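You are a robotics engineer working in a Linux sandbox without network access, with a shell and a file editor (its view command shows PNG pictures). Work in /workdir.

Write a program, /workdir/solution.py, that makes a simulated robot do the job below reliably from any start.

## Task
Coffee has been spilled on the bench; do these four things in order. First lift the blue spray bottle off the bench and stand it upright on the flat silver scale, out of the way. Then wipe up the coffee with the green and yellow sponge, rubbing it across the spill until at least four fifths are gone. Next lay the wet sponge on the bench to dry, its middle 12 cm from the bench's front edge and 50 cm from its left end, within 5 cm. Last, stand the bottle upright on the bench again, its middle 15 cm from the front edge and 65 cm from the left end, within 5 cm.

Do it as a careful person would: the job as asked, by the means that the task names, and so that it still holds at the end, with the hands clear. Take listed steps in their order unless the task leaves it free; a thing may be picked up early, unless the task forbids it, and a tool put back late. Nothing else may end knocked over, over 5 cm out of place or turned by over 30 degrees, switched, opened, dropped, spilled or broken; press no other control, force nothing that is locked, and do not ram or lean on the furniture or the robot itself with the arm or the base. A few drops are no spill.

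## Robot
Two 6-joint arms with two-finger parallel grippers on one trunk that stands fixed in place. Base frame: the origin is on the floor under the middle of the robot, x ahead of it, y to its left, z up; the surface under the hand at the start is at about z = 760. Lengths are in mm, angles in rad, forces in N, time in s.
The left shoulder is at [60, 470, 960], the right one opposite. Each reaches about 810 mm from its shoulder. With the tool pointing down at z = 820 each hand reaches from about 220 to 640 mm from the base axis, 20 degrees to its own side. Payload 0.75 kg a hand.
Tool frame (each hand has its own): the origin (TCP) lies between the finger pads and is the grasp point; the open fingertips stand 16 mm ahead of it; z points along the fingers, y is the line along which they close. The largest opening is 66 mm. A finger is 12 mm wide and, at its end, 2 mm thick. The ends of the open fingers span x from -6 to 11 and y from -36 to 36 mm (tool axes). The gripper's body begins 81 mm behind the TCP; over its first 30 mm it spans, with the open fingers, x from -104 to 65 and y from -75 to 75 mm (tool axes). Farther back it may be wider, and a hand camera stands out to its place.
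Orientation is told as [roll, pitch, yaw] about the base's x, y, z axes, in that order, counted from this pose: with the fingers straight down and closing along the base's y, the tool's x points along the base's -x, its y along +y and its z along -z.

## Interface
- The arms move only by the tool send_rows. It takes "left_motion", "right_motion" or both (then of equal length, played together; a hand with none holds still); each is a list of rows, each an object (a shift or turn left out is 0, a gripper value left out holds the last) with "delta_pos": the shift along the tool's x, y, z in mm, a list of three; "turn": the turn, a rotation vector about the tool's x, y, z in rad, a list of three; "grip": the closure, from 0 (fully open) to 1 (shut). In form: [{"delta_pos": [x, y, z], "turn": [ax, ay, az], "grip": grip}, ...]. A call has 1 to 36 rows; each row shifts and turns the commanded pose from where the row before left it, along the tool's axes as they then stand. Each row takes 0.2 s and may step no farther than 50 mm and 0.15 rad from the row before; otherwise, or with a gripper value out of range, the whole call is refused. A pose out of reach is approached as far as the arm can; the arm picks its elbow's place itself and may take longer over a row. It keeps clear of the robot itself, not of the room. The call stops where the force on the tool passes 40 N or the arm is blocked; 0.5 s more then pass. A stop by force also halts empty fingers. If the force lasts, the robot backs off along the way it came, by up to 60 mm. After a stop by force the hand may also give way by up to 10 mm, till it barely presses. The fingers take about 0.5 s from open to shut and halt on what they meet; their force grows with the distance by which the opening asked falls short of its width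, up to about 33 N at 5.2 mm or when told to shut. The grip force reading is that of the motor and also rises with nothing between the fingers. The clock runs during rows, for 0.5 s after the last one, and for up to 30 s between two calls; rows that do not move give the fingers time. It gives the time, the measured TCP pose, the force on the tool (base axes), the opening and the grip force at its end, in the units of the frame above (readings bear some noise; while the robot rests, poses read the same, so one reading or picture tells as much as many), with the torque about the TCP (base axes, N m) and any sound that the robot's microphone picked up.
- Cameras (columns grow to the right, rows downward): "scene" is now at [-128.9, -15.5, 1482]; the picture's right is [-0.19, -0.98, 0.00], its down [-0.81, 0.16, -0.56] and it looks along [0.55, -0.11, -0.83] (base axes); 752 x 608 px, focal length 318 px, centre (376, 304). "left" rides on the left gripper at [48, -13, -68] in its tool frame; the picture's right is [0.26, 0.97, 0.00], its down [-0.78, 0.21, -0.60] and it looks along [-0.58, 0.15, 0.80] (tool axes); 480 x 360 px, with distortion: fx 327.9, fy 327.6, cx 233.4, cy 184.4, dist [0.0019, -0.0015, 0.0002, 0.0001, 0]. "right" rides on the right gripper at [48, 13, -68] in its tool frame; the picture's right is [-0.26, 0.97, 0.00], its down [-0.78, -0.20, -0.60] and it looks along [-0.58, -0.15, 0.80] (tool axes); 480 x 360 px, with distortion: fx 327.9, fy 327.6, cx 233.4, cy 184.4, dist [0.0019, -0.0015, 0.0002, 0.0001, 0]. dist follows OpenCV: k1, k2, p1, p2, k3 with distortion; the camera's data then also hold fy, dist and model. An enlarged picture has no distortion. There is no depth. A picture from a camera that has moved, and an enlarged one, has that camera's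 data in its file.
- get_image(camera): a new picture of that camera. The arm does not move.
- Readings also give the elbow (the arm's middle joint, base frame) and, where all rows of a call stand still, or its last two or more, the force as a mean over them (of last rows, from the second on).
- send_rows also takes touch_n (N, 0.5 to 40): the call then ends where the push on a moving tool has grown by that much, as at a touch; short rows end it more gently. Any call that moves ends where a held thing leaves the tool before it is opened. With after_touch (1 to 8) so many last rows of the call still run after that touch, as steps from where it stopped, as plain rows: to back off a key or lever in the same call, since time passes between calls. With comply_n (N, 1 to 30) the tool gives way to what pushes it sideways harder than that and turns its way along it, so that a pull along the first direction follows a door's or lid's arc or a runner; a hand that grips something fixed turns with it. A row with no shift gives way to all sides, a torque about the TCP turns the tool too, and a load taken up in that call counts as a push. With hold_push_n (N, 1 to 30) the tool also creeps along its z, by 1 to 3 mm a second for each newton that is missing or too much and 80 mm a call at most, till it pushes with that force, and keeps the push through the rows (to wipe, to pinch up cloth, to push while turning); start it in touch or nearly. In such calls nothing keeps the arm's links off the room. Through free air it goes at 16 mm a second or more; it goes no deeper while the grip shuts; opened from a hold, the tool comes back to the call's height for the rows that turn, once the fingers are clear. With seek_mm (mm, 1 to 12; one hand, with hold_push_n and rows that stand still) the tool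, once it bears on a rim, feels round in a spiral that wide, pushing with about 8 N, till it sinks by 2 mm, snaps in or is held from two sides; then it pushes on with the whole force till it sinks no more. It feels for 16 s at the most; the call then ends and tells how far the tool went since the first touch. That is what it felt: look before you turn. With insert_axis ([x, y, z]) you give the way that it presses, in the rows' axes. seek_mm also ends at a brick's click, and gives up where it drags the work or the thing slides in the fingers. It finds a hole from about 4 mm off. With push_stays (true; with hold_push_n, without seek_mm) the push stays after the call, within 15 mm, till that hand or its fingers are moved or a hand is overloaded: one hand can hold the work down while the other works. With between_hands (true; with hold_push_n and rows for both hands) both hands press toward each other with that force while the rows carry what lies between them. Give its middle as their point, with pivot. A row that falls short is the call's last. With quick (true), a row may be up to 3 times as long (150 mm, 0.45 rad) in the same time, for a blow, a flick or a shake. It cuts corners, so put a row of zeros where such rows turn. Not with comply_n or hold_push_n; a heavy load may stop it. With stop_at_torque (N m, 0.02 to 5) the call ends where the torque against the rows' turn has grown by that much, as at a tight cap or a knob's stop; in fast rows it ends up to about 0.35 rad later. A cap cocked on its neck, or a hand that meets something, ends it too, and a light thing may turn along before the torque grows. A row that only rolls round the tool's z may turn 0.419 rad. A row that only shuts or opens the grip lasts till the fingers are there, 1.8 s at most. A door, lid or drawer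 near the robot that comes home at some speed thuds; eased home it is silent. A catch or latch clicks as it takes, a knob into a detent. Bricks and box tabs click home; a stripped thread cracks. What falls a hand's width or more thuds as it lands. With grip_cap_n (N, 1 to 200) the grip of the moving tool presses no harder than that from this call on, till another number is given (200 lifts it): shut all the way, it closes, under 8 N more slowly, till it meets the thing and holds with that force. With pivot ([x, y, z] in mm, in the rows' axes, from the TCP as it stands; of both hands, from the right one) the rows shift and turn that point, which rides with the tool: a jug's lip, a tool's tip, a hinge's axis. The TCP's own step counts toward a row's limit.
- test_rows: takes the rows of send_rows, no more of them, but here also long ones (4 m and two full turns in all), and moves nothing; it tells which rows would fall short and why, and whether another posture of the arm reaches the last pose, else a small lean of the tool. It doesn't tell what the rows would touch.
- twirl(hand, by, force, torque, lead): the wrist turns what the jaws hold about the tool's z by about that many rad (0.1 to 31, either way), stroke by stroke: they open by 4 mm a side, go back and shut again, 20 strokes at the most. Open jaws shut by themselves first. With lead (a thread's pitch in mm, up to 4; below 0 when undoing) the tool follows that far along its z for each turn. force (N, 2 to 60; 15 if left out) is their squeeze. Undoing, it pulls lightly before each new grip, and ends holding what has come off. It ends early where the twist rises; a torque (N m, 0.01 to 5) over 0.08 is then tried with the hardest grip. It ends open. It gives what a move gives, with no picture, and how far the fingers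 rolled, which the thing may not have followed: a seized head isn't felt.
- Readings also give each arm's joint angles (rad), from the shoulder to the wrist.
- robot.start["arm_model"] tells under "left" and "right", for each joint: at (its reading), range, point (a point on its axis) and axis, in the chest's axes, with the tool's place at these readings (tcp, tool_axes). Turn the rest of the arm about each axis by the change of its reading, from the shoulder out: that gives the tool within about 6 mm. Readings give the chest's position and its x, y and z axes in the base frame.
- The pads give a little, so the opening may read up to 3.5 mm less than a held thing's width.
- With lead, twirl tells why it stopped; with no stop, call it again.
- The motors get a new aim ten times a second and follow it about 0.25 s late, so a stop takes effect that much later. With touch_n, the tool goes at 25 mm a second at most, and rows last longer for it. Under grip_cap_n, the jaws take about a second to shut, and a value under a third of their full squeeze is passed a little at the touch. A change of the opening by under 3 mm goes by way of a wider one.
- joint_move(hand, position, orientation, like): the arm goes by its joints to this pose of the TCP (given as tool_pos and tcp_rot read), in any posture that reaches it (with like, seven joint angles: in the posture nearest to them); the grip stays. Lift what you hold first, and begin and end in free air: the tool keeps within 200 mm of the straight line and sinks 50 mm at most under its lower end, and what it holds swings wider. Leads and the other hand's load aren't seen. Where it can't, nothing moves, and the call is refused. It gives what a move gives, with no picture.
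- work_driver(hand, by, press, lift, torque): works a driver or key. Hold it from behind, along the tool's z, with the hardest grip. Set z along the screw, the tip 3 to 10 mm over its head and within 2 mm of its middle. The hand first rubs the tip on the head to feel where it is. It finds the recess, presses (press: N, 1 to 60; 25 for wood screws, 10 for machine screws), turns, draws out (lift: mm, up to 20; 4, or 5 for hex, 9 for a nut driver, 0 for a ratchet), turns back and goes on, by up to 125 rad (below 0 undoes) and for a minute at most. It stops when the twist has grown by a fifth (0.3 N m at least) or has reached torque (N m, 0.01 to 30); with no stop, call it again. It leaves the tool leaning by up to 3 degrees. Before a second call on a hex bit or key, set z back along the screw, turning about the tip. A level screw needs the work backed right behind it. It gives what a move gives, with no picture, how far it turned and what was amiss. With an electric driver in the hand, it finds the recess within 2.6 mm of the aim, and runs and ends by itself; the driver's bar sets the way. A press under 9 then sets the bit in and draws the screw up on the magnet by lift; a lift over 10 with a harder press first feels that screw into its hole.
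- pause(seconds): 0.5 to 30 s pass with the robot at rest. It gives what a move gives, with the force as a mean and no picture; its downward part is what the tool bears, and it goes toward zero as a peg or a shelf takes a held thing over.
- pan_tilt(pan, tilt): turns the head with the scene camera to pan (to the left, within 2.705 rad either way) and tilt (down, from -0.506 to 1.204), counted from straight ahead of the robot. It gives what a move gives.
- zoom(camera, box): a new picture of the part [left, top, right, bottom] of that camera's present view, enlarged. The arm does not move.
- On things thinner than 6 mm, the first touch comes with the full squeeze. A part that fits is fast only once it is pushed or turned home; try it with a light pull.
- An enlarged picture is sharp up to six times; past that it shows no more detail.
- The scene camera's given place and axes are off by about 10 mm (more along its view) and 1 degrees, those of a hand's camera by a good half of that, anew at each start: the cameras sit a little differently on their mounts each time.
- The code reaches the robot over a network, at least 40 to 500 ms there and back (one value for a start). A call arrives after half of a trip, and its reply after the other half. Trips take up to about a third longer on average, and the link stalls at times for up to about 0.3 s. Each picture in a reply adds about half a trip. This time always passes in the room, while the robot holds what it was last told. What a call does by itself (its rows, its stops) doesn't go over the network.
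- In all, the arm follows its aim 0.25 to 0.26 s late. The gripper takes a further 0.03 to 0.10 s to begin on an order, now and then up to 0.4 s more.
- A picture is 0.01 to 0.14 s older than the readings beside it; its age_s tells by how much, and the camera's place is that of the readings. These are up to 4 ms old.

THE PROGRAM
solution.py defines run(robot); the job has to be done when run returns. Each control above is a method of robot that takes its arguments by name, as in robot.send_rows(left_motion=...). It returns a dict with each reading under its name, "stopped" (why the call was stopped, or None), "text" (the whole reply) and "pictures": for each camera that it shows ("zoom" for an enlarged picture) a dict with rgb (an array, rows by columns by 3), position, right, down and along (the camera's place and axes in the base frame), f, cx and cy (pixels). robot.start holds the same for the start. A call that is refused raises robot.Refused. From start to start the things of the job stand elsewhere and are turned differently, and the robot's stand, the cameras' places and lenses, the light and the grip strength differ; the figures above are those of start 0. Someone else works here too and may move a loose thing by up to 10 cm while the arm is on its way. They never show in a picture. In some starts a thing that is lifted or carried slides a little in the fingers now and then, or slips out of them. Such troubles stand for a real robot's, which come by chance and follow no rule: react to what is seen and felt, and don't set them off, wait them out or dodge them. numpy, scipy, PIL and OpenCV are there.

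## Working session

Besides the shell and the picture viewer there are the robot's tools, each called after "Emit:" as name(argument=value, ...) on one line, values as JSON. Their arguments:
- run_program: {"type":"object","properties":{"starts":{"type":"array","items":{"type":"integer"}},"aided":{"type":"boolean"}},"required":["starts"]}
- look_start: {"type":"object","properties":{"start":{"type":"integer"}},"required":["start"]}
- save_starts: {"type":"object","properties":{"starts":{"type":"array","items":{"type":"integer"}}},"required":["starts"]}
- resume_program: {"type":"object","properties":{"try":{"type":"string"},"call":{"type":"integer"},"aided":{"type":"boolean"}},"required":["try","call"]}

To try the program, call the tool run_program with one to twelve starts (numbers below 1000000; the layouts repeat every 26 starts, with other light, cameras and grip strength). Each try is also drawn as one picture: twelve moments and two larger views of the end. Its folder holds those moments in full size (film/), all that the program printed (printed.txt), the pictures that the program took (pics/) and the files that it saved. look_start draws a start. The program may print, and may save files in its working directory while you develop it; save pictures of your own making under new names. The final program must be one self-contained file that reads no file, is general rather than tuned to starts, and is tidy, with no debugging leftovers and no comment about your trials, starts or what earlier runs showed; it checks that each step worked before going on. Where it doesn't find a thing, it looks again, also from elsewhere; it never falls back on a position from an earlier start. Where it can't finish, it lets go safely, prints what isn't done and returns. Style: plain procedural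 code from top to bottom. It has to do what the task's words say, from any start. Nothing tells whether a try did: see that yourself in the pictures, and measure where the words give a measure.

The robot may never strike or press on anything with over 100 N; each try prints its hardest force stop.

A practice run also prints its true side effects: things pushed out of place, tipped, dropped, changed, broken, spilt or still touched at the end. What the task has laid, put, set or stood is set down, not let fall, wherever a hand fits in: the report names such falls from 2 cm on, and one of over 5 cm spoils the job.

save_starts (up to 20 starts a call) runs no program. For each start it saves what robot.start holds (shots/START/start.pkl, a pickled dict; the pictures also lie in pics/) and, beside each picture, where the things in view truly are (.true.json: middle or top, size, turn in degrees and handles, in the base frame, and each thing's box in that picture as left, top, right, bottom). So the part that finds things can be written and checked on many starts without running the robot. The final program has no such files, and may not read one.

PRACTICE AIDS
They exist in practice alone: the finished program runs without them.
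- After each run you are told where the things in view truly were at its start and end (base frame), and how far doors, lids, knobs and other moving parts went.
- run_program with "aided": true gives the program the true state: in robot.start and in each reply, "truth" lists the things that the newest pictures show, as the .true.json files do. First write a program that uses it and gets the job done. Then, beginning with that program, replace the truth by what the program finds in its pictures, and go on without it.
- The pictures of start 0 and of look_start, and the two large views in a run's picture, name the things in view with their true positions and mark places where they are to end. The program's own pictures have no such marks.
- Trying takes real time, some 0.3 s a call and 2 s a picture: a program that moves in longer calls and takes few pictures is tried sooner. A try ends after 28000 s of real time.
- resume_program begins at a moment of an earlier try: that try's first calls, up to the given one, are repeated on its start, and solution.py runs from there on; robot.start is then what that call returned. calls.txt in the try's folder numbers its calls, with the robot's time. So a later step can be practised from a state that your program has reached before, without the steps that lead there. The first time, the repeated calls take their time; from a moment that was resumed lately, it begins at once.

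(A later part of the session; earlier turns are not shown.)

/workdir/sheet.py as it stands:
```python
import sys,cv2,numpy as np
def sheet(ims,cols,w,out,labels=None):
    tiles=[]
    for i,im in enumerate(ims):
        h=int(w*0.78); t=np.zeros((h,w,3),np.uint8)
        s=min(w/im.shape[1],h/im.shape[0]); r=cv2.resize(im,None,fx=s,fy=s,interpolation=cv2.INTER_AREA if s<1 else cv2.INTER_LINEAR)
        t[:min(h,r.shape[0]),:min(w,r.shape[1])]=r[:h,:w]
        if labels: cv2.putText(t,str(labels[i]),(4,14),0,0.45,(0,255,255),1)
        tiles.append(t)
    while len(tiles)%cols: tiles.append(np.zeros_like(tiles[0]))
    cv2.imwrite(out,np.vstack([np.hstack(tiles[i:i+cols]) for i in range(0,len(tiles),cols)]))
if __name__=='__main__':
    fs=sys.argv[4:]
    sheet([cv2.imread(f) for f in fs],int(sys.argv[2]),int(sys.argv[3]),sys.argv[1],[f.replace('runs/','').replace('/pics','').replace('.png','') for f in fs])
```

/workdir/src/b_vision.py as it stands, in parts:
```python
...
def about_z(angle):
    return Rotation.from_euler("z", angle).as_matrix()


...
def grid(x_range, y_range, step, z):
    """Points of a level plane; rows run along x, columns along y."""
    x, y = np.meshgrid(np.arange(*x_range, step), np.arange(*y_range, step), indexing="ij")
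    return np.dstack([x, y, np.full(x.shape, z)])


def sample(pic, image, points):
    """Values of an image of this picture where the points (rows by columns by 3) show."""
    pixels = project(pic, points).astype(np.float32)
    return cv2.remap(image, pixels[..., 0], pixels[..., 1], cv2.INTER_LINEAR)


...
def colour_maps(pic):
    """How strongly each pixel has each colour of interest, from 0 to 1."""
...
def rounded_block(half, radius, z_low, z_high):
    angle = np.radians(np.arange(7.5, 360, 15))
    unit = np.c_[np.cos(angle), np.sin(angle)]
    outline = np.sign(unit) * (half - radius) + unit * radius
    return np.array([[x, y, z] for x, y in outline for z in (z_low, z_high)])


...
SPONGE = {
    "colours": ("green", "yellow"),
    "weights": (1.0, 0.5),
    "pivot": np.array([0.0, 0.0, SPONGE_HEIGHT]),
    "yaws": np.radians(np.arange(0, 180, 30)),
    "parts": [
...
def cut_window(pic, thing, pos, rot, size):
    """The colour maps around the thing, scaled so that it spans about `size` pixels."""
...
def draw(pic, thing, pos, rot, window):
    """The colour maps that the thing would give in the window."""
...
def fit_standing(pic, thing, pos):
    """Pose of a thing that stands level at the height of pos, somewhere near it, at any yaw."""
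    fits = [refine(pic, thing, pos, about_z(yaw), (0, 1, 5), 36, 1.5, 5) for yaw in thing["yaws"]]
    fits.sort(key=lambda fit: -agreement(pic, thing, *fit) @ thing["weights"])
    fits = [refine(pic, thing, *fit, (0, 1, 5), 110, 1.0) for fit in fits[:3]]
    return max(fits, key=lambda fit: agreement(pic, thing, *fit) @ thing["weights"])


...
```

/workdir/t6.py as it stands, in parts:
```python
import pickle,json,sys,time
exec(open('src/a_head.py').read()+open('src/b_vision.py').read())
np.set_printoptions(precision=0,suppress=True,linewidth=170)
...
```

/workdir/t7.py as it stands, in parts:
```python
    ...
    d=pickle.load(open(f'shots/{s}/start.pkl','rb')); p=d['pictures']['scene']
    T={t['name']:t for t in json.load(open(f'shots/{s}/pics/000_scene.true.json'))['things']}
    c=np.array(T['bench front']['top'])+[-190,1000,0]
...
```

```bash
cd /workdir; R=runs/007_start0; tail -n +5 $R/log.txt; python3 sheet.py pics/a.png 4 480 $R/fit_0[1-3].jpg $(ls $R/pics/0[1-9]*right.png | tail -1)
```

```text
[   8.1] find_bottle -> ([ 436.7 -103.1  760. ], <yaw -102.6 z [0. 0.]>) fit0 q [87.6 73.5] err [-1.2 -9.4  0.5]
[   8.1] plan_grip -> (right, 3.14, 0.13, 1.27) 
[  15.3] send -> None r n15 d[-50.  364.4 -13.8]  at [376.4, -134.7, 1062.5] F [-13.2, -14.9, -9.2] op 65.9 0.1
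[  16.2] send -> None r n1 d[ 2.3  0.8 -4.5]  at [377.4, -132.8, 1060.7] F [-7.2, -6.3, -0.6] op 65.9 0.0
[  16.2] mount_offset -> [ 0.5 -4.6 -0.3] 
[  16.2] measure -> ([442.8 -97.5 741.5], <yaw -101.6 z [-2.6  1.3]>) in tool [-73.7   1.6 129.6] fit1 q [80.8 75.4] err [  5.1  -3.8 -17.9]
[  19.7] send -> None r n10 d[ 40.4  53.6 -36.9]  at [436.9, -105.3, 1015.9] F [-16.5, -14.0, -4.4] op 65.9 0.1
[  21.8] send -> None r n7 d[  6.3   7.4 -66.3]  at [448.0, -96.0, 952.2] F [2.0, 2.1, 6.5] op 65.9 0.0
[  22.6] send -> None r n1 d[-5.4 -2.5 -2.6]  at [443.3, -99.3, 939.0] F [10.3, 8.9, 4.0] op 65.9 0.1
[  23.8] send -> None r n2 d[-0.6  0.9 10.5]  at [441.3, -98.4, 938.4] F [4.7, 4.2, -3.9] op 65.9 0.0
[  24.9] send -> None r n2 d[ 1.3 -0.2 11.1]  at [441.1, -98.1, 946.3] F [6.5, 5.0, -6.3] op 65.9 0.1
[  25.8] send -> None r n1 d[ 1.5 -0.4  3.2]  at [441.1, -98.4, 951.8] F [18.0, 17.8, 2.5] op 65.9 0.0
[  25.8] mount_offset -> [ 0.2 -4.5 -0.2] 
[  28.1] send -> None r n3 d[0. 0. 0.] {'grip_cap_n': 200} at [441.2, -99.0, 952.2] F [16.2, 15.7, 0.1] op 32.1 32.6
[  30.2] send -> None r n7 d[ 0.4  0.5 42. ]  at [440.2, -99.9, 985.8] F [-2.3, -2.8, -13.2] op 32.1 33.2
[  31.4] send -> None r n2 d[1.  0.8 8.4]  at [441.5, -99.2, 992.3] F [2.5, 3.8, -9.5] op 32.1 33.1
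[  35.3] send -> None r n16 d[ -73.1 -197.9   -4. ]  at [378.1, -300.3, 997.7] F [15.7, 8.8, -2.8] op 32.1 32.8
[  36.7] send -> None r n3 d[  0.5  -0.4 -15.5]  at [378.4, -301.5, 990.5] F [5.6, 1.1, -2.1] op 32.1 33.2
[  37.9] send -> stopped in row 3 (right hand): the force on the tool changed by as much as was asked; the commanded pose now lies on the row's line, as far along as the tool got r n9 d[  0.   0. -35.] {'touch_n': 5} at [377.9, -301.7, 988.6] F [4.2, 1.9, 1.4] op 32.1 32.5
[  37.9] touch_down -> stopped in row 3 (right hand): the force on the tool changed by as much as was asked; the commanded pose now lies on the row's line, as far along as the tool got 
[  39.4] send -> None r n3 d[0. 0. 0.]  at [377.9, -301.6, 988.6] F [2.2, 1.4, 1.6] op 65.9 0.1
[  41.4] send -> None r n7 d[-4.8 -6.  68.3]  at [372.8, -307.2, 1049.4] F [1.6, 1.2, -7.3] op 65.9 0.0
[  45.1] send -> None r n15 d[-161.2  -93.    29.9]  at [311.8, -500.0, 1072.7] F [7.3, -0.1, -1.3] op 65.9 0.0
[  45.1] find_bottle -> ([ 378.6 -302.6  778. ], <yaw -109.9 z [0. 0.]>) fit2 q [91.3 61.6] err [-4.3 -9.6  0.5]
[  45.1] coffee_near -> <(3439, 3) mean [ 310.3 -109.1  760. ]> 
[  45.1] find_spill -> <(3439, 3) mean [ 310.3 -109.1  760. ]> 
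[  45.1] find_sponge -> ([335.1 186.2 760. ], <yaw -37.9 z [0. 0.]>) fit3 q [99.8 61. ] err [ 2.1 -6.8  0. ]
[  45.1] plan_grip RAISED RuntimeError('neither arm reaches')
```

View /workdir/pics/a.png

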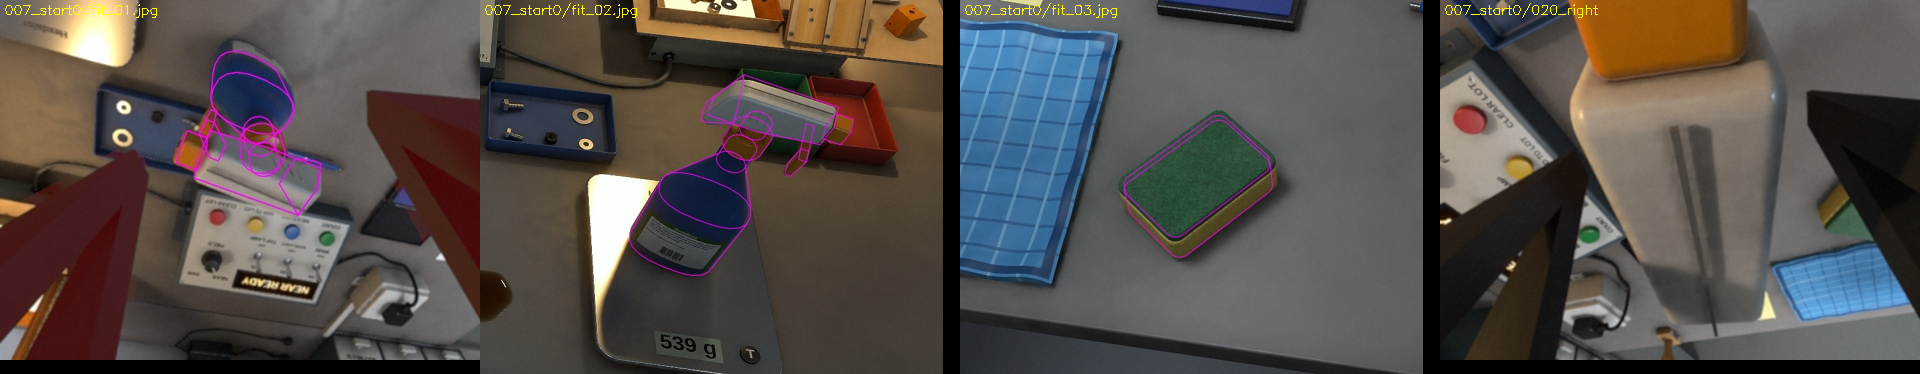

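```bash
cd /workdir; cat > t8.py <<'E'
import pickle,json,sys,time,glob
exec(open('src/a_head.py').read()+open('src/b_vision.py').read())
np.set_printoptions(precision=1,suppress=True,linewidth=170)
def load(f):
    p=json.load(open(f.replace('.png','.json'))); p={k:np.array(v) if isinstance(v,list) else v for k,v in p.items()}; p['rgb']=cv2.imread(f)[:,:,::-1].copy(); return p
if __name__=='__main__':
  for f in('runs/004_start0/pics/002_zoom.png',sorted(glob.glob('runs/007_start0/pics/*zoom.png'))[-1]):
    p=load(f)
    pts=grid((250,420),(110,280),.25,790)
    g=np.uint8(sample(p,colour_maps(p)['green'],pts)>.5)
    c=max(cv2.findContours(g,cv2.RETR_EXTERNAL,cv2.CHAIN_APPROX_SIMPLE)[0],key=cv2.contourArea)
    print(np.array(cv2.minAreaRect(c)[1])*.25)
    pos,rot=fit_standing(p,SPONGE,np.array([335,187,760.]))
    def model(v): return dict(SPONGE,parts=[((0,1),rounded_block(v[:2],v[2],v[7],v[3])),((1,0),rounded_block(v[4:6],v[2],v[3],v[6]))])
    w=cut_window(p,SPONGE,pos,rot,250)
    def cost(x): return ((draw(p,model(np.r_[x[:6],31.5,x[6]]),pos+[x[7],x[8],0],about_z(x[9]/50)@rot,w)-w['seen'])**2).sum()
    x=np.array([46,31,8,25,46,31,1,0,0,0.])
    for i in range(2): x=minimize(cost,x,method='Powell',options=dict(xtol=.02,ftol=1e-3)).x
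    print(x)
  for s in range(3):
    print([t for t in json.load(open(f'shots/{s}/pics/000_scene.true.json'))['things'] if 'sponge' in t['name']])
E
python3 t8.py
```

```text
[68.  96.5]
[46.2 32.4  6.8 23.1 47.  31.5  1.9  1.1  0.4  0.2]
[67.6 96.4]
[46.2 31.9  7.  25.4 47.1 32.   2.6  0.5  0.  -0. ]
[{'name': 'bench sponge', 'centre': [333.0, 193.0, 776.0], 'corners': [[387.0, 190.0, 777.0], [315.0, 244.0, 789.0], [279.0, 196.0, 777.0], [351.0, 142.0, 763.0]], 'top_z': 792.0, 'box': [241, 303, 285, 346]}]
[{'name': 'bench sponge', 'centre': [394.0, 132.0, 776.0], 'corners': [[445.0, 149.0, 763.0], [397.0, 186.0, 777.0], [343.0, 115.0, 789.0], [391.0, 78.0, 777.0]], 'top_z': 792.0, 'box': [237, 384, 282, 420]}]
[{'name': 'bench sponge', 'centre': [348.0, 229.0, 776.0], 'corners': [[392.0, 198.0, 789.0], [393.0, 258.0, 763.0], [304.0, 259.0, 763.0], [303.0, 199.0, 777.0]], 'top_z': 792.0, 'box': [266, 383, 300, 421]}]
```

```bash
cd /workdir && wc -l src/* && cat src/a_head.py src/b_vision.py
```

```text
   39 src/a_head.py
  320 src/b_vision.py
  102 src/c_motion.py
  146 src/d_look.py
  138 src/e_task.py
   59 src/z_debug.py
  804 total
"""Stand a spray bottle on the scale, wipe up a coffee spill, then put sponge and bottle in their places.

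Lengths are in mm, angles in rad, all in the base frame unless a name says otherwise.
A pose is a position and a rotation matrix.
"""
import itertools

import cv2
import numpy as np
from scipy.ndimage import map_coordinates
from scipy.optimize import minimize
from scipy.spatial.transform import Rotation

# The task: places as (from the bench's front edge, from its left end).
SPONGE_PLACE = (120.0, 500.0)
BOTTLE_PLACE = (150.0, 650.0)

# The things.
BENCH_Z = 760.0
SCALE_TOP_Z = BENCH_Z + 18.0
SCALE_HALF = np.array([110.0, 85.0])
PAN_BEHIND_MIDDLE = 18.0
SPONGE_HALF = np.array([45.0, 30.0])
SPONGE_HEIGHT = 32.0

# The robot.
UP = np.array([0.0, 0.0, 1.0])
TOOL_DOWN = np.diag([-1.0, 1.0, -1.0])
SHOULDER = {"left": np.array([60.0, 470.0, 960.0]), "right": np.array([60.0, -470.0, 960.0])}
PARK = {"left": np.array([310.0, 450.0, 1070.0]), "right": np.array([310.0, -500.0, 1070.0])}
UPPER_ARM, FOREARM, WRIST_TO_TCP = 306.0, 300.0, 200.0
FULL_OPENING = 66.0
# Outline of one open finger in the tool frame, as the hand camera sees it.
FINGER_OUTLINE = np.array([[14.2, 45.3, -14], [7.2, 34.6, 16], [7.0, 33.3, 16], [-2.8, 33.3, 16], [-12.0, 35.4, -14]])

readings = {}
known = {}


# ---------------------------------------------------------------- geometry

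def about_z(angle):
    return Rotation.from_euler("z", angle).as_matrix()


def heading_of(vector):
    return float(np.arctan2(vector[1], vector[0]))


def wrap(angle):
    return (angle + np.pi) % (2 * np.pi) - np.pi


def camera_axes(pic):
    return np.array([pic["right"], pic["down"], pic["along"]]).T


def to_pixels(pic, in_camera):
    depth = np.maximum(in_camera[..., 2:], 5.0)
    return (pic["cx"], pic["cy"]) + pic["f"] * in_camera[..., :2] / depth


def project(pic, points):
    return to_pixels(pic, (np.asarray(points, float) - pic["position"]) @ camera_axes(pic))


def grid(x_range, y_range, step, z):
    """Points of a level plane; rows run along x, columns along y."""
    x, y = np.meshgrid(np.arange(*x_range, step), np.arange(*y_range, step), indexing="ij")
    return np.dstack([x, y, np.full(x.shape, z)])


def sample(pic, image, points):
    """Values of an image of this picture where the points (rows by columns by 3) show."""
    pixels = project(pic, points).astype(np.float32)
    return cv2.remap(image, pixels[..., 0], pixels[..., 1], cv2.INTER_LINEAR)


# ---------------------------------------------------------------- colours and shapes

def ramp(value, zero, one):
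    return np.clip((value - zero) / (one - zero), 0, 1)


def colour_maps(pic):
    """How strongly each pixel has each colour of interest, from 0 to 1."""
    if "colours" not in pic:
        smooth = cv2.GaussianBlur(pic["rgb"].astype(np.float32) / 255, (0, 0), 0.7)
        hue, sat, val = cv2.split(cv2.cvtColor(smooth, cv2.COLOR_RGB2HSV))
        lit = ramp(val, 0.04, 0.09)
        blue = ramp(hue, 195, 205) * ramp(hue, 255, 240) * ramp(sat, 0.35, 0.65) * lit
        green = ramp(hue, 70, 95) * ramp(hue, 185, 170) * ramp(sat, 0.15, 0.35) * lit
        pic["colours"] = {
            "orange": ramp(hue, 8, 16) * ramp(hue, 48, 42) * ramp(sat, 0.55, 0.8) * ramp(val, 0.08, 0.16),
            "yellow": ramp(hue, 24, 34) * ramp(hue, 95, 70) * ramp(sat, 0.4, 0.6) * lit,
            "brown": ramp(hue, 2, 10) * ramp(hue, 50, 42) * ramp(sat, 0.45, 0.7) * lit,
            "green": green,
            "blue": blue,
            "blue or green": np.minimum(blue + green, 1),
            "log": np.log(smooth.mean(axis=2) + 0.03),
        }
    return pic["colours"]


def oval(half_x, half_y, z, power=1.0):
    angle = np.linspace(0, 2 * np.pi, 20, endpoint=False)
    unit = np.c_[np.cos(angle), np.sin(angle)]
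    return np.c_[np.sign(unit) * abs(unit) ** power * (half_x, half_y), np.full(len(angle), z)]


def slab(outline_xz, half_y):
    return np.array([[x, y, z] for x, z in outline_xz for y in (-half_y, half_y)], float)


def rounded_block(half, radius, z_low, z_high):
    angle = np.radians(np.arange(7.5, 360, 15))
    unit = np.c_[np.cos(angle), np.sin(angle)]
    outline = np.sign(unit) * (half - radius) + unit * radius
    return np.array([[x, y, z] for x, y in outline for z in (z_low, z_high)])


# Each thing is a set of convex parts with their share of two colours. Its origin is the middle of
# its underside and z points up; x points along the bottle's nozzle and along the sponge's length.
BOTTLE = {
    "colours": ("orange", "blue or green"),
    "weights": (1.0, 0.5),
    "pivot": np.array([0.0, 0.0, 190.0]),
    "yaws": np.radians(np.arange(0, 360, 30)),
    "parts": [
        ((0, 0.8), np.r_[oval(41, 26, 4, 0.8), oval(41, 26, 86, 0.8)]),
        ((0, 1), np.r_[oval(41, 26, 86, 0.8), oval(27, 19, 115), oval(12, 12, 142)]),
        ((0, 1), np.r_[oval(12, 12, 142), oval(12, 12, 164)]),
        ((1, 0), np.r_[oval(16, 16, 164), oval(16, 16, 183)]),
        ((1, 0), np.r_[oval(10, 10, 183), oval(10, 10, 196)]),
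        ((0, 0), slab([(-38, 194), (0, 194), (45, 203), (45, 224), (-27, 225)], 11.6)),
        ((0, 0), slab([(-41, 186), (-35, 186), (-18, 194), (-27, 225)], 11.6)),
        ((1, 0), slab([(45, 206), (58, 206), (58, 221), (45, 221)], 7.5)),
        ((1, 0), slab([(32, 203), (38, 203), (46.7, 176.5), (40.7, 176.5)], 6.4)),
        ((1, 0), slab([(39.6, 156), (43.8, 156), (46.7, 176.5), (40.7, 176.5)], 6.4)),
    ],
}
SPONGE = {
    "colours": ("green", "yellow"),
    "weights": (1.0, 0.5),
    "pivot": np.array([0.0, 0.0, SPONGE_HEIGHT]),
    "yaws": np.radians(np.arange(0, 180, 30)),
    "parts": [
        ((0, 1), rounded_block(SPONGE_HALF, 8, 0, 25)),
        ((1, 0), rounded_block(SPONGE_HALF - 0.5, 8, 25, SPONGE_HEIGHT - 0.5)),
    ],
}
FIT_PRIOR = np.array([0.02, 0.02, 0.02, 0.3, 0.3, 0.02])


# ---------------------------------------------------------------- fitting a shape to a picture

def outlines(pic, thing, pos, rot):
    """The parts' outlines in the picture with their colours, farthest first."""
    axes = camera_axes(pic)
    parts = [(colour, (points @ rot.T + pos - pic["position"]) @ axes) for colour, points in thing["parts"]]
    parts.sort(key=lambda part: -np.linalg.norm(part[1], axis=1).min())
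    return [(colour, cv2.convexHull(to_pixels(pic, points).astype(np.float32))[:, 0]) for colour, points in parts]


def cut_window(pic, thing, pos, rot, size):
    """The colour maps around the thing, scaled so that it spans about `size` pixels."""
    corners = np.vstack([outline for _, outline in outlines(pic, thing, pos, rot)])
    limit = np.array(pic["rgb"].shape[1::-1])
    low, high = np.clip(corners.min(axis=0), 0, limit), np.clip(corners.max(axis=0), 0, limit)
    span = max((high - low).max(), 20.0)
    low = np.clip(low - 0.35 * span, 0, limit - 8).astype(int)
    high = np.clip(high + 0.35 * span, low + 8, limit).astype(int)
    shape = np.maximum((high - low) * size / span, 4).astype(int)
    maps = colour_maps(pic)
    layers = [maps[name] for name in thing["colours"]] + [pic.get("unhidden", np.ones_like(maps["log"]))]
    cut = cv2.resize(np.dstack(layers)[low[1]:high[1], low[0]:high[0]], tuple(shape), interpolation=cv2.INTER_AREA)
    return {"low": low, "scale": shape / (high - low), "seen": cut[..., :2], "unhidden": cut[..., 2:]}


def draw(pic, thing, pos, rot, window):
    """The colour maps that the thing would give in the window."""
    rows, columns = window["seen"].shape[:2]
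    canvas = np.zeros((3 * rows, 3 * columns, 3), np.uint8)
    for colour, outline in outlines(pic, thing, pos, rot):
        corners = (outline + 0.5 - window["low"]) * 3 * window["scale"] - 0.5
        cv2.fillConvexPoly(canvas, np.round(16 * corners).astype(np.int32), (255 * colour[0], 255 * colour[1], 0), 8, 4)
    return cv2.resize(canvas, (columns, rows), interpolation=cv2.INTER_AREA)[..., :2].astype(np.float32) / 255


def nudged(thing, pos, rot, change):
    """The pose shifted by change[:3] and turned about the thing's pivot by change[3:] / 50."""
    turned = Rotation.from_rotvec(change[3:] / 50).as_matrix() @ rot
    return pos + change[:3] + (rot - turned) @ thing["pivot"], turned


def refine(pic, thing, pos, rot, free, size, blur, rounds=8):
    """Gauss-Newton steps on the free ones of the six pose numbers; gives the pose and its misfit."""
    window = cut_window(pic, thing, pos, rot, size)
    weight = window["unhidden"] * np.float32(thing["weights"])
    distance = np.linalg.norm(pos + rot @ thing["pivot"] - pic["position"])
    steps = np.eye(6)[list(free)] * 0.7 * distance / (pic["f"] * window["scale"][0])

    def misfit(change):
        drawn = draw(pic, thing, *nudged(thing, pos, rot, change), window)
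        return np.r_[cv2.GaussianBlur((drawn - window["seen"]) * weight, (0, 0), blur).ravel(), FIT_PRIOR * change]

    change = np.zeros(6)
    error = misfit(change)
    for _ in range(rounds):
        slopes = np.array([misfit(change + step) - misfit(change - step) for step in steps]) / 2
        stride = -np.linalg.solve(slopes @ slopes.T, slopes @ error) @ steps
        trials = [(misfit(change + share * stride), share) for share in (2.0, 1.0, 0.4)]
        better, share = min(trials, key=lambda trial: trial[0] @ trial[0])
        if better @ better > 0.9999 * (error @ error):
            break
        change, error = change + share * stride, better
    return nudged(thing, pos, rot, change)


def agreement(pic, thing, pos, rot):
    """For each of the thing's two colours, the share of its expected area that shows that colour."""
    window = cut_window(pic, thing, pos, rot, 100)
    drawn = draw(pic, thing, pos, rot, window) * window["unhidden"]
    return np.minimum(drawn, window["seen"]).sum(axis=(0, 1)) / (drawn.sum(axis=(0, 1)) + 10)


def fit_standing(pic, thing, pos):
    """Pose of a thing that stands level at the height of pos, somewhere near it, at any yaw."""
    fits = [refine(pic, thing, pos, about_z(yaw), (0, 1, 5), 36, 1.5, 5) for yaw in thing["yaws"]]
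    fits.sort(key=lambda fit: -agreement(pic, thing, *fit) @ thing["weights"])
    fits = [refine(pic, thing, *fit, (0, 1, 5), 110, 1.0) for fit in fits[:3]]
    return max(fits, key=lambda fit: agreement(pic, thing, *fit) @ thing["weights"])


def peaks(score, points, count, apart):
    """The places of the highest scores, some way apart."""
    score, found = score.copy(), []
    while len(found) < count and score.max() > 0.1:
        found.append(points[np.unravel_index(score.argmax(), score.shape)])
        score[np.linalg.norm(points - found[-1], axis=2) < apart] = 0
    return found


def bottle_candidates(pic):
    """Places where something blue stands up under something orange."""
    maps = colour_maps(pic)
    points = grid((200, 640), (-480, 480), 5.0, BENCH_Z)
    blue = np.mean([sample(pic, maps["blue"], points + z * UP) for z in range(90, 151, 10)], axis=0)
    orange = cv2.blur(cv2.dilate(sample(pic, maps["orange"], points + 178 * UP), np.ones((5, 5))), (7, 7))
    return peaks(cv2.blur(blue, (5, 3)) * (0.2 + 0.8 * orange), points, 4, 60)


def sponge_candidates(pic):
    """Places of sponge-sized green patches, nearer ones first."""
    maps = colour_maps(pic)
    points = grid((200, 660), (-480, 560), 5.0, BENCH_Z)
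    green = cv2.blur(sample(pic, maps["green"], points + SPONGE_HEIGHT * UP), (13, 13))
    return peaks(green * (1 - points[..., 0] / 1200), points, 4, 70)


# ---------------------------------------------------------------- bench, scale, spill and fingers in a picture

def innermost_edge(pic, start, outward, length, width):
    """The first long, straight step from light to dark on the way outward from start, at bench height.

    Gives the middle of that line and its turn from square to `outward`, or None.
    """
    maps = colour_maps(pic)
    usable = cv2.erode(np.float32(maps["blue"] < 0.15), np.ones((5, 5)))
    points = grid((0, width), (-length / 2, length / 2), 2.0, 0.0)
    turns = np.arange(-0.12, 0.121, 0.004)
    scores = []
    for turn in turns:
        sheared = points - points[..., 1:2] * (np.tan(turn), 0, 0)
        placed = sheared @ about_z(outward).T + start
        view, valid = sample(pic, maps["log"], placed), sample(pic, usable, placed) > 0.99
        scores.append((np.clip(view[:-3] - view[3:], -0.15, 0.15) * valid[:-3] * valid[3:]).mean(axis=1))
    scores = np.array(scores)
    best = cv2.GaussianBlur(scores, (3, 3), 0).max(axis=0)
    strong = np.flatnonzero(best > max(0.6 * best.max(), 0.045))
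    if len(strong) == 0:
        return None
    row = strong[0] + best[strong[0]:strong[0] + 6].argmax()
    turn = turns[cv2.GaussianBlur(scores, (3, 3), 0)[:, row].argmax()]
    return start + about_z(outward) @ (points[row, 0, 0] + 3, 0, 0), turn


def bench_edges(pic):
    """A point of the bench's front edge, a point of its left end and the heading square to the front edge."""
    front = innermost_edge(pic, np.array([420.0, 50.0, BENCH_Z]), np.pi, 800, 300)
    if front is None:
        return None
    point, heading = front
    end = innermost_edge(pic, point + about_z(heading) @ (250, 250, 0), heading + np.pi / 2, 480, 650)
    return None if end is None else (point, end[0], heading)


def scale_outline(pic, heading):
    """Middle, yaw and clearness of the light, uncoloured rectangle of the scale's size."""
    maps = colour_maps(pic)
    points = grid((-330, 330), (-560, 560), 2.5, 0.0)
    half_x, half_y = np.round(SCALE_HALF / 2.5).astype(int)
    best = (-1.0, None, None)
    for yaw in heading + np.radians(np.arange(-44, 45, 2)):
        placed = points @ about_z(yaw).T + (400, -100, SCALE_TOP_Z)
        view = sample(pic, maps["log"], placed)
        along_x = np.roll(view, -1, 0) - np.roll(view, 1, 0)
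        along_y = np.roll(view, -1, 1) - np.roll(view, 1, 1)
        sides = []
        for sign in (1, -1):
            across = cv2.dilate(cv2.blur(np.clip(sign * along_x, -0.1, 0.25), (2 * half_y - 11, 1)), np.ones((3, 1)))
            lengthwise = cv2.dilate(cv2.blur(np.clip(sign * along_y, -0.1, 0.25), (1, 2 * half_x - 11)), np.ones((1, 3)))
            sides += [np.roll(across, sign * half_x, 0), np.roll(lengthwise, sign * half_y, 1)]
        coloured = cv2.blur(sample(pic, maps["blue"], placed), (2 * half_y, 2 * half_x))
        score = cv2.GaussianBlur(np.mean(sides, axis=0) / 0.25 - ramp(coloured, 0.25, 0.5), (0, 0), 0.8)
        score[(placed[..., 0] < 230) | (placed[..., 0] > 600)] = -1
        index = np.unravel_index(score.argmax(), score.shape)
        if score[index] > best[0]:
            best = (float(score[index]), placed[index], yaw)
    return best[1], best[2], best[0]


def brown_patches(pic, points):
    """Mask, on a grid of bench points, of the brown patches with their glints filled in."""
    brown = np.uint8(sample(pic, colour_maps(pic)["brown"], points) > 0.5)
    contours, _ = cv2.findContours(brown, cv2.RETR_EXTERNAL, cv2.CHAIN_APPROX_SIMPLE)
    return cv2.drawContours(brown, contours, -1, 1, cv2.FILLED)


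def finger_score(pics, offsets, gap):
    """How well the fingers' outline lies on dark-to-light edges if the camera sits off by each offset."""
    share = np.linspace(0.1, 0.9, 14)[:, None]
    starts, ends = [], []
    for side, (first, second) in itertools.product((1, -1), ((0, 1), (2, 3), (2, 3), (3, 4))):
        a, b = FINGER_OUTLINE[[first, second][::side]] * (1, side, 1)
        starts.append(a + (b - a) * share)
        ends.append(a + (b - a) * (share + 0.01))
    total = 0.0
    for pic in pics:
        here, ahead = (project(pic, np.vstack(points) - offsets[:, None]) for points in (starts, ends))
        along = (ahead - here) / np.linalg.norm(ahead - here, axis=-1, keepdims=True)
        inward = gap * along[..., ::-1] * (1, -1)
        outer, inner = (map_coordinates(pic["level"], np.moveaxis(at[..., ::-1], -1, 0), order=1, mode="nearest")
                        for at in (here - inward, here + inward))
        total = total + np.tanh((outer - inner) / 4).mean(axis=-1)
    return total / len(pics)


def mount_offset(pics):
    """How far a hand camera sits from its stated place, from pictures (in the tool frame) of the open fingers."""
    across = np.arange(-18, 18.1, 1.5)
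    offsets = np.array(list(itertools.product(across, across, np.arange(-16, 17, 4.0)))) @ camera_axes(pics[0]).T
    first = offsets[finger_score(pics, offsets, 3.5).argmax()]
    for gap in (3.0, 1.5):
        first = minimize(lambda offset: -finger_score(pics, offset[None], gap)[0], first, method="Nelder-Mead",
                         options={"initial_simplex": first + np.eye(4, 3, -1), "xatol": 0.03, "fatol": 1e-4}).x
    return first
```

```bash
cd /workdir && cat src/c_motion.py src/d_look.py
```

```text
# ---------------------------------------------------------------- moving

def tool_pose(hand):
    rot = Rotation.from_euler("xyz", readings[hand + "_tcp_rot"]).as_matrix() @ TOOL_DOWN
    return np.array(readings[hand + "_tool_pos"], float), rot


def attitude(heading, lean):
    """Tool rotation with the fingers leaning from straight down toward `heading` and closing across it."""
    return Rotation.from_euler("yz", [-lean, heading]).as_matrix() @ TOOL_DOWN


def outward(hand, pos):
    return heading_of(pos - SHOULDER[hand])


def stretch(hand, pos, rot):
    """Distance from shoulder to wrist at this pose; infinite if the wrist can't take the pose with ease."""
    wrist = pos - WRIST_TO_TCP * rot[:, 2] - SHOULDER[hand]
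    distance, level = np.linalg.norm(wrist), np.linalg.norm(wrist[:2])
    if not 220 < distance < UPPER_ARM + FOREARM:
        return np.inf
    slope = np.arcsin(wrist[2] / distance) - np.arccos((distance**2 + FOREARM**2 - UPPER_ARM**2) / (2 * distance * FOREARM))
    forearm = np.r_[wrist[:2] / level * np.cos(slope), np.sin(slope)]
    return distance if 0.35 < np.arccos(forearm @ rot[:, 2]) < 2.1 else np.inf


def between(start, end, share):
    turn = Rotation.from_matrix(start[1].T @ end[1]).as_rotvec()
    return start[0] + share * (end[0] - start[0]), start[1] @ Rotation.from_rotvec(share * turn).as_matrix()


def rows_to(start, end, step, least=1):
    """Rows from one pose to another, easing in and out, no longer than `step`."""
    angle = Rotation.from_matrix(start[1].T @ end[1]).magnitude()
    count = max(least, int(np.ceil(1.5 * max(np.linalg.norm(end[0] - start[0]) / step, angle / min(0.14, step / 150)))))
    share = np.linspace(0, 1, count + 1)
    poses = [between(start, end, value) for value in share**2 * (3 - 2 * share)]
    return [{"delta_pos": (rot.T @ (next_pos - pos)).tolist(), "turn": Rotation.from_matrix(rot.T @ next_rot).as_rotvec().tolist()}
            for (pos, rot), (next_pos, next_rot) in zip(poses, poses[1:])]


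def send(robot, hand, rows, **options):
    """Plays the rows; gives why they were stopped, or None."""
    for first in range(0, len(rows), 36):
        reply = robot.send_rows(**{hand + "_motion": rows[first:first + 36]}, **options)
        readings.update(reply)
        if reply["stopped"]:
            return reply["stopped"]
    return None


def move(robot, hand, pos, rot, step=40.0, within=None):
    """Goes straight to the pose. The soft arm stops short, so `within` asks for corrections till it is that near."""
    for _ in range(5):
        stopped = send(robot, hand, rows_to(tool_pose(hand), (pos, rot), step))
        if stopped:
            raise RuntimeError(f"the {hand} arm was stopped: {stopped}")
        if within is None or np.linalg.norm(tool_pose(hand)[0] - pos) < within:
            break


def set_grip(robot, hand, closure, **options):
    send(robot, hand, [{"grip": closure}, {}, {}], **options)
    return readings[hand + "_opening"]


def park(robot, hand):
    """Takes the empty hand up over everything and out to its own side."""
    pos, rot = tool_pose(hand)
    target, level = PARK[hand], attitude(outward(hand, PARK[hand]), 0.0)
    if np.linalg.norm(pos - target) < 30:
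        return
    if pos[2] < target[2] - 30:
        high = np.r_[pos[:2], target[2] - 10]
        inward = np.r_[SHOULDER[hand][:2] - pos[:2], 0] / np.linalg.norm(SHOULDER[hand][:2] - pos[:2])
        for _ in range(15):
            if stretch(hand, high, rot) < 590:
                break
            high = high + 10 * inward
        move(robot, hand, high, rot)
    move(robot, hand, target, level)


def travel(robot, hand, pos, rot):
    """Brings the parked hand to a pose from above."""
    high = np.r_[pos[:2], max(pos[2], PARK[hand][2] - 20)]
    inward = np.r_[SHOULDER[hand][:2] - pos[:2], 0] / np.linalg.norm(SHOULDER[hand][:2] - pos[:2])
    for _ in range(15):
        if stretch(hand, high, rot) < 590:
            break
        high = high + 10 * inward
    move(robot, hand, high, rot)
    move(robot, hand, pos, rot, 30.0)


def touch_down(robot, hand, depth, force):
    """Lowers the hand till what it holds bears on something; tells whether it did."""
    pos, rot = tool_pose(hand)
    return send(robot, hand, rows_to((pos, rot), (pos - depth * UP, rot), 6.0), touch_n=force)


# ---------------------------------------------------------------- looking

HEAD_POSES = ((0.15, 0.95), (0.5, 0.85), (-0.25, 0.9))


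def scene_pictures(robot):
    """Whole pictures of the bench, one head pose after another for as long as they are asked for."""
    for pan, tilt in HEAD_POSES:
        if abs(np.subtract(readings["head pan, tilt"], (pan, tilt))).max() > 0.03:
            readings.update(robot.pan_tilt(pan=pan, tilt=tilt))
        yield robot.get_image(camera="scene")["pictures"]["scene"]


def zoom_on(robot, pic, point, radius):
    """An enlarged picture of what lies within `radius` of the point."""
    half = pic["f"] * radius / ((point - pic["position"]) @ pic["along"])
    limit = np.array(pic["rgb"].shape[1::-1])
    middle = np.clip(project(pic, point), half, limit - half)
    box = np.clip(np.r_[middle - half, middle + half], 0, np.r_[limit, limit])
    return robot.zoom(camera="scene", box=[int(value) for value in box])["pictures"]["zoom"]


def find_bench(robot):
    """The bench's front left corner and its axes: away from the front edge, and to the left."""
    for pic in scene_pictures(robot):
        edges = bench_edges(pic)
        if edges is not None:
            front, end, heading = edges
            axes = about_z(heading)
            return front + axes[:, 1] * ((end - front) @ axes[:, 1]), axes
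    raise RuntimeError("the bench's edges were not found")


def bench_place(from_front, from_left):
    corner, axes = known["bench"]
    return corner + axes @ (from_front, -from_left, 0)


def find_scale(robot):
    """The pose of the middle of the scale's top."""
    for pic in scene_pictures(robot):
        middle, yaw, clearness = scale_outline(pic, heading_of(known["bench"][1][:, 0]))
        if clearness > 0.45:
            return middle, about_z(yaw)
    raise RuntimeError("the scale was not found")


def on_scale(pos, margin=0.0):
    middle, rot = known["scale"]
    return bool((abs((pos - middle) @ rot)[:2] < SCALE_HALF - margin).all())


def find_bottle(robot):
    """The pose of the standing bottle, as the scene camera has it."""
    for pic in scene_pictures(robot):
        for place in bottle_candidates(pic):
            close = zoom_on(robot, pic, place + 120 * UP, 170)
            pos, rot = fit_standing(close, BOTTLE, place)
            if on_scale(pos - (20, 0, 0), 10):
                pos, rot = fit_standing(close, BOTTLE, np.r_[pos[0] - 15, pos[1], SCALE_TOP_Z])
            if (agreement(close, BOTTLE, pos, rot) > (0.6, 0.6)).all():
                return pos, rot
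    raise RuntimeError("no standing bottle was found")


def find_sponge(robot):
    """The pose of the lying sponge, as the scene camera has it."""
    for pic in scene_pictures(robot):
        for place in sponge_candidates(pic):
            close = zoom_on(robot, pic, place + 16 * UP, 130)
            pos, rot = fit_standing(close, SPONGE, place)
            if (agreement(close, SPONGE, pos, rot) > (0.75, 0.4)).all():
                return pos, rot
    raise RuntimeError("the sponge was not found")


def find_spill(robot):
    """Bench points, 1 mm apart, of the largest brown patch."""
    for pic in scene_pictures(robot):
        front = bench_place(0, 600)
        points = grid((front[0], front[0] + 280), (-450, 450), 2.0, BENCH_Z)
        middle, rot = known["scale"]
        clear = (abs((points - middle) @ rot)[..., :2] > SCALE_HALF + 20).any(axis=2)
        count, labels, stats, _ = cv2.connectedComponentsWithStats(brown_patches(pic, points) * clear)
        if count > 1 and stats[1:, cv2.CC_STAT_AREA].max() > 150:
            return coffee_near(robot, pic, points[labels == 1 + stats[1:, cv2.CC_STAT_AREA].argmax()])
    raise RuntimeError("the spill was not found")


def coffee_near(robot, pic, spill):
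    """Bench points, 1 mm apart, that show coffee on or around a patch."""
    low, high = spill.min(axis=0) - 25, spill.max(axis=0) + 25
    points = grid((low[0], high[0]), (low[1], high[1]), 1.0, BENCH_Z)
    close = zoom_on(robot, pic, spill.mean(axis=0), np.linalg.norm(high - low) / 2 + 30)
    return points[brown_patches(close, points) > 0]


def finger_mask(pic, pos, rot):
    """1 where the open fingers leave the hand camera's view free."""
    mask = np.ones(pic["rgb"].shape[:2], np.float32)
    for side in (1, -1):
        finger = np.array([[x, side * y, 16] for x in (-3.5, 8) for y in (33, 35.5)]
                          + [[x, side * y, -45] for x in (-23, 23) for y in (36, 58)])
        outline = cv2.convexHull(project(pic, pos + finger @ rot.T).astype(np.int32))
        cv2.fillConvexPoly(mask, outline, 0)
    return cv2.erode(mask, np.ones((5, 5)))


def hand_picture(robot, hand):
    """A picture past the open fingers, with the camera's place put right by where they show in it."""
    pic = robot.get_image(camera=hand)["pictures"][hand]
    pos, rot = tool_pose(hand)
    in_tool = {name: pic[name] @ rot for name in ("right", "down", "along")}
    level = cv2.GaussianBlur(np.sqrt(pic["rgb"].max(axis=2).astype(np.float32)), (0, 0), 1)
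    views = known.setdefault(hand + " views", [])
    if len(views) < 4:
        views.append({**pic, **in_tool, "position": (pic["position"] - pos) @ rot, "level": level})
        known[hand + " mount"] = mount_offset(views)
    pic["position"] = pic["position"] + rot @ known[hand + " mount"]
    pic["unhidden"] = finger_mask(pic, pos, rot)
    return pic


def measure(robot, hand, thing, pos, rot):
    """The thing's pose near the expected one, seen from the hand, in terms of that arm's readings.

    The hand is tilted a little from its reading, so the thing seems tilted; its place is put right for that.
    """
    pic = hand_picture(robot, hand)
    tcp = tool_pose(hand)[0]
    tilt = tilt_of(rot)
    fit = tcp + tilt @ (pos - tcp), rot
    fit = refine(pic, thing, *fit, (0, 1, 5), 30, 2.5)
    fit = refine(pic, thing, *fit, range(6), 60, 1.5)
    pos, rot = refine(pic, thing, *fit, range(6), 130, 1.0)
    if agreement(pic, thing, pos, rot)[0] < 0.65 or rot[2, 2] < np.cos(0.25):
        raise RuntimeError("the thing is not where the hand expected it")
    return tcp + tilt_of(rot).T @ (pos - tcp), rot


def tilt_of(rot):
    """The least rotation that takes the vertical to this rotation's z axis."""
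    axis = np.cross(UP, rot[:, 2])
    return Rotation.from_rotvec(axis / np.sinc(np.arccos(np.clip(rot[2, 2], -1, 1)) / np.pi)).as_matrix()
```

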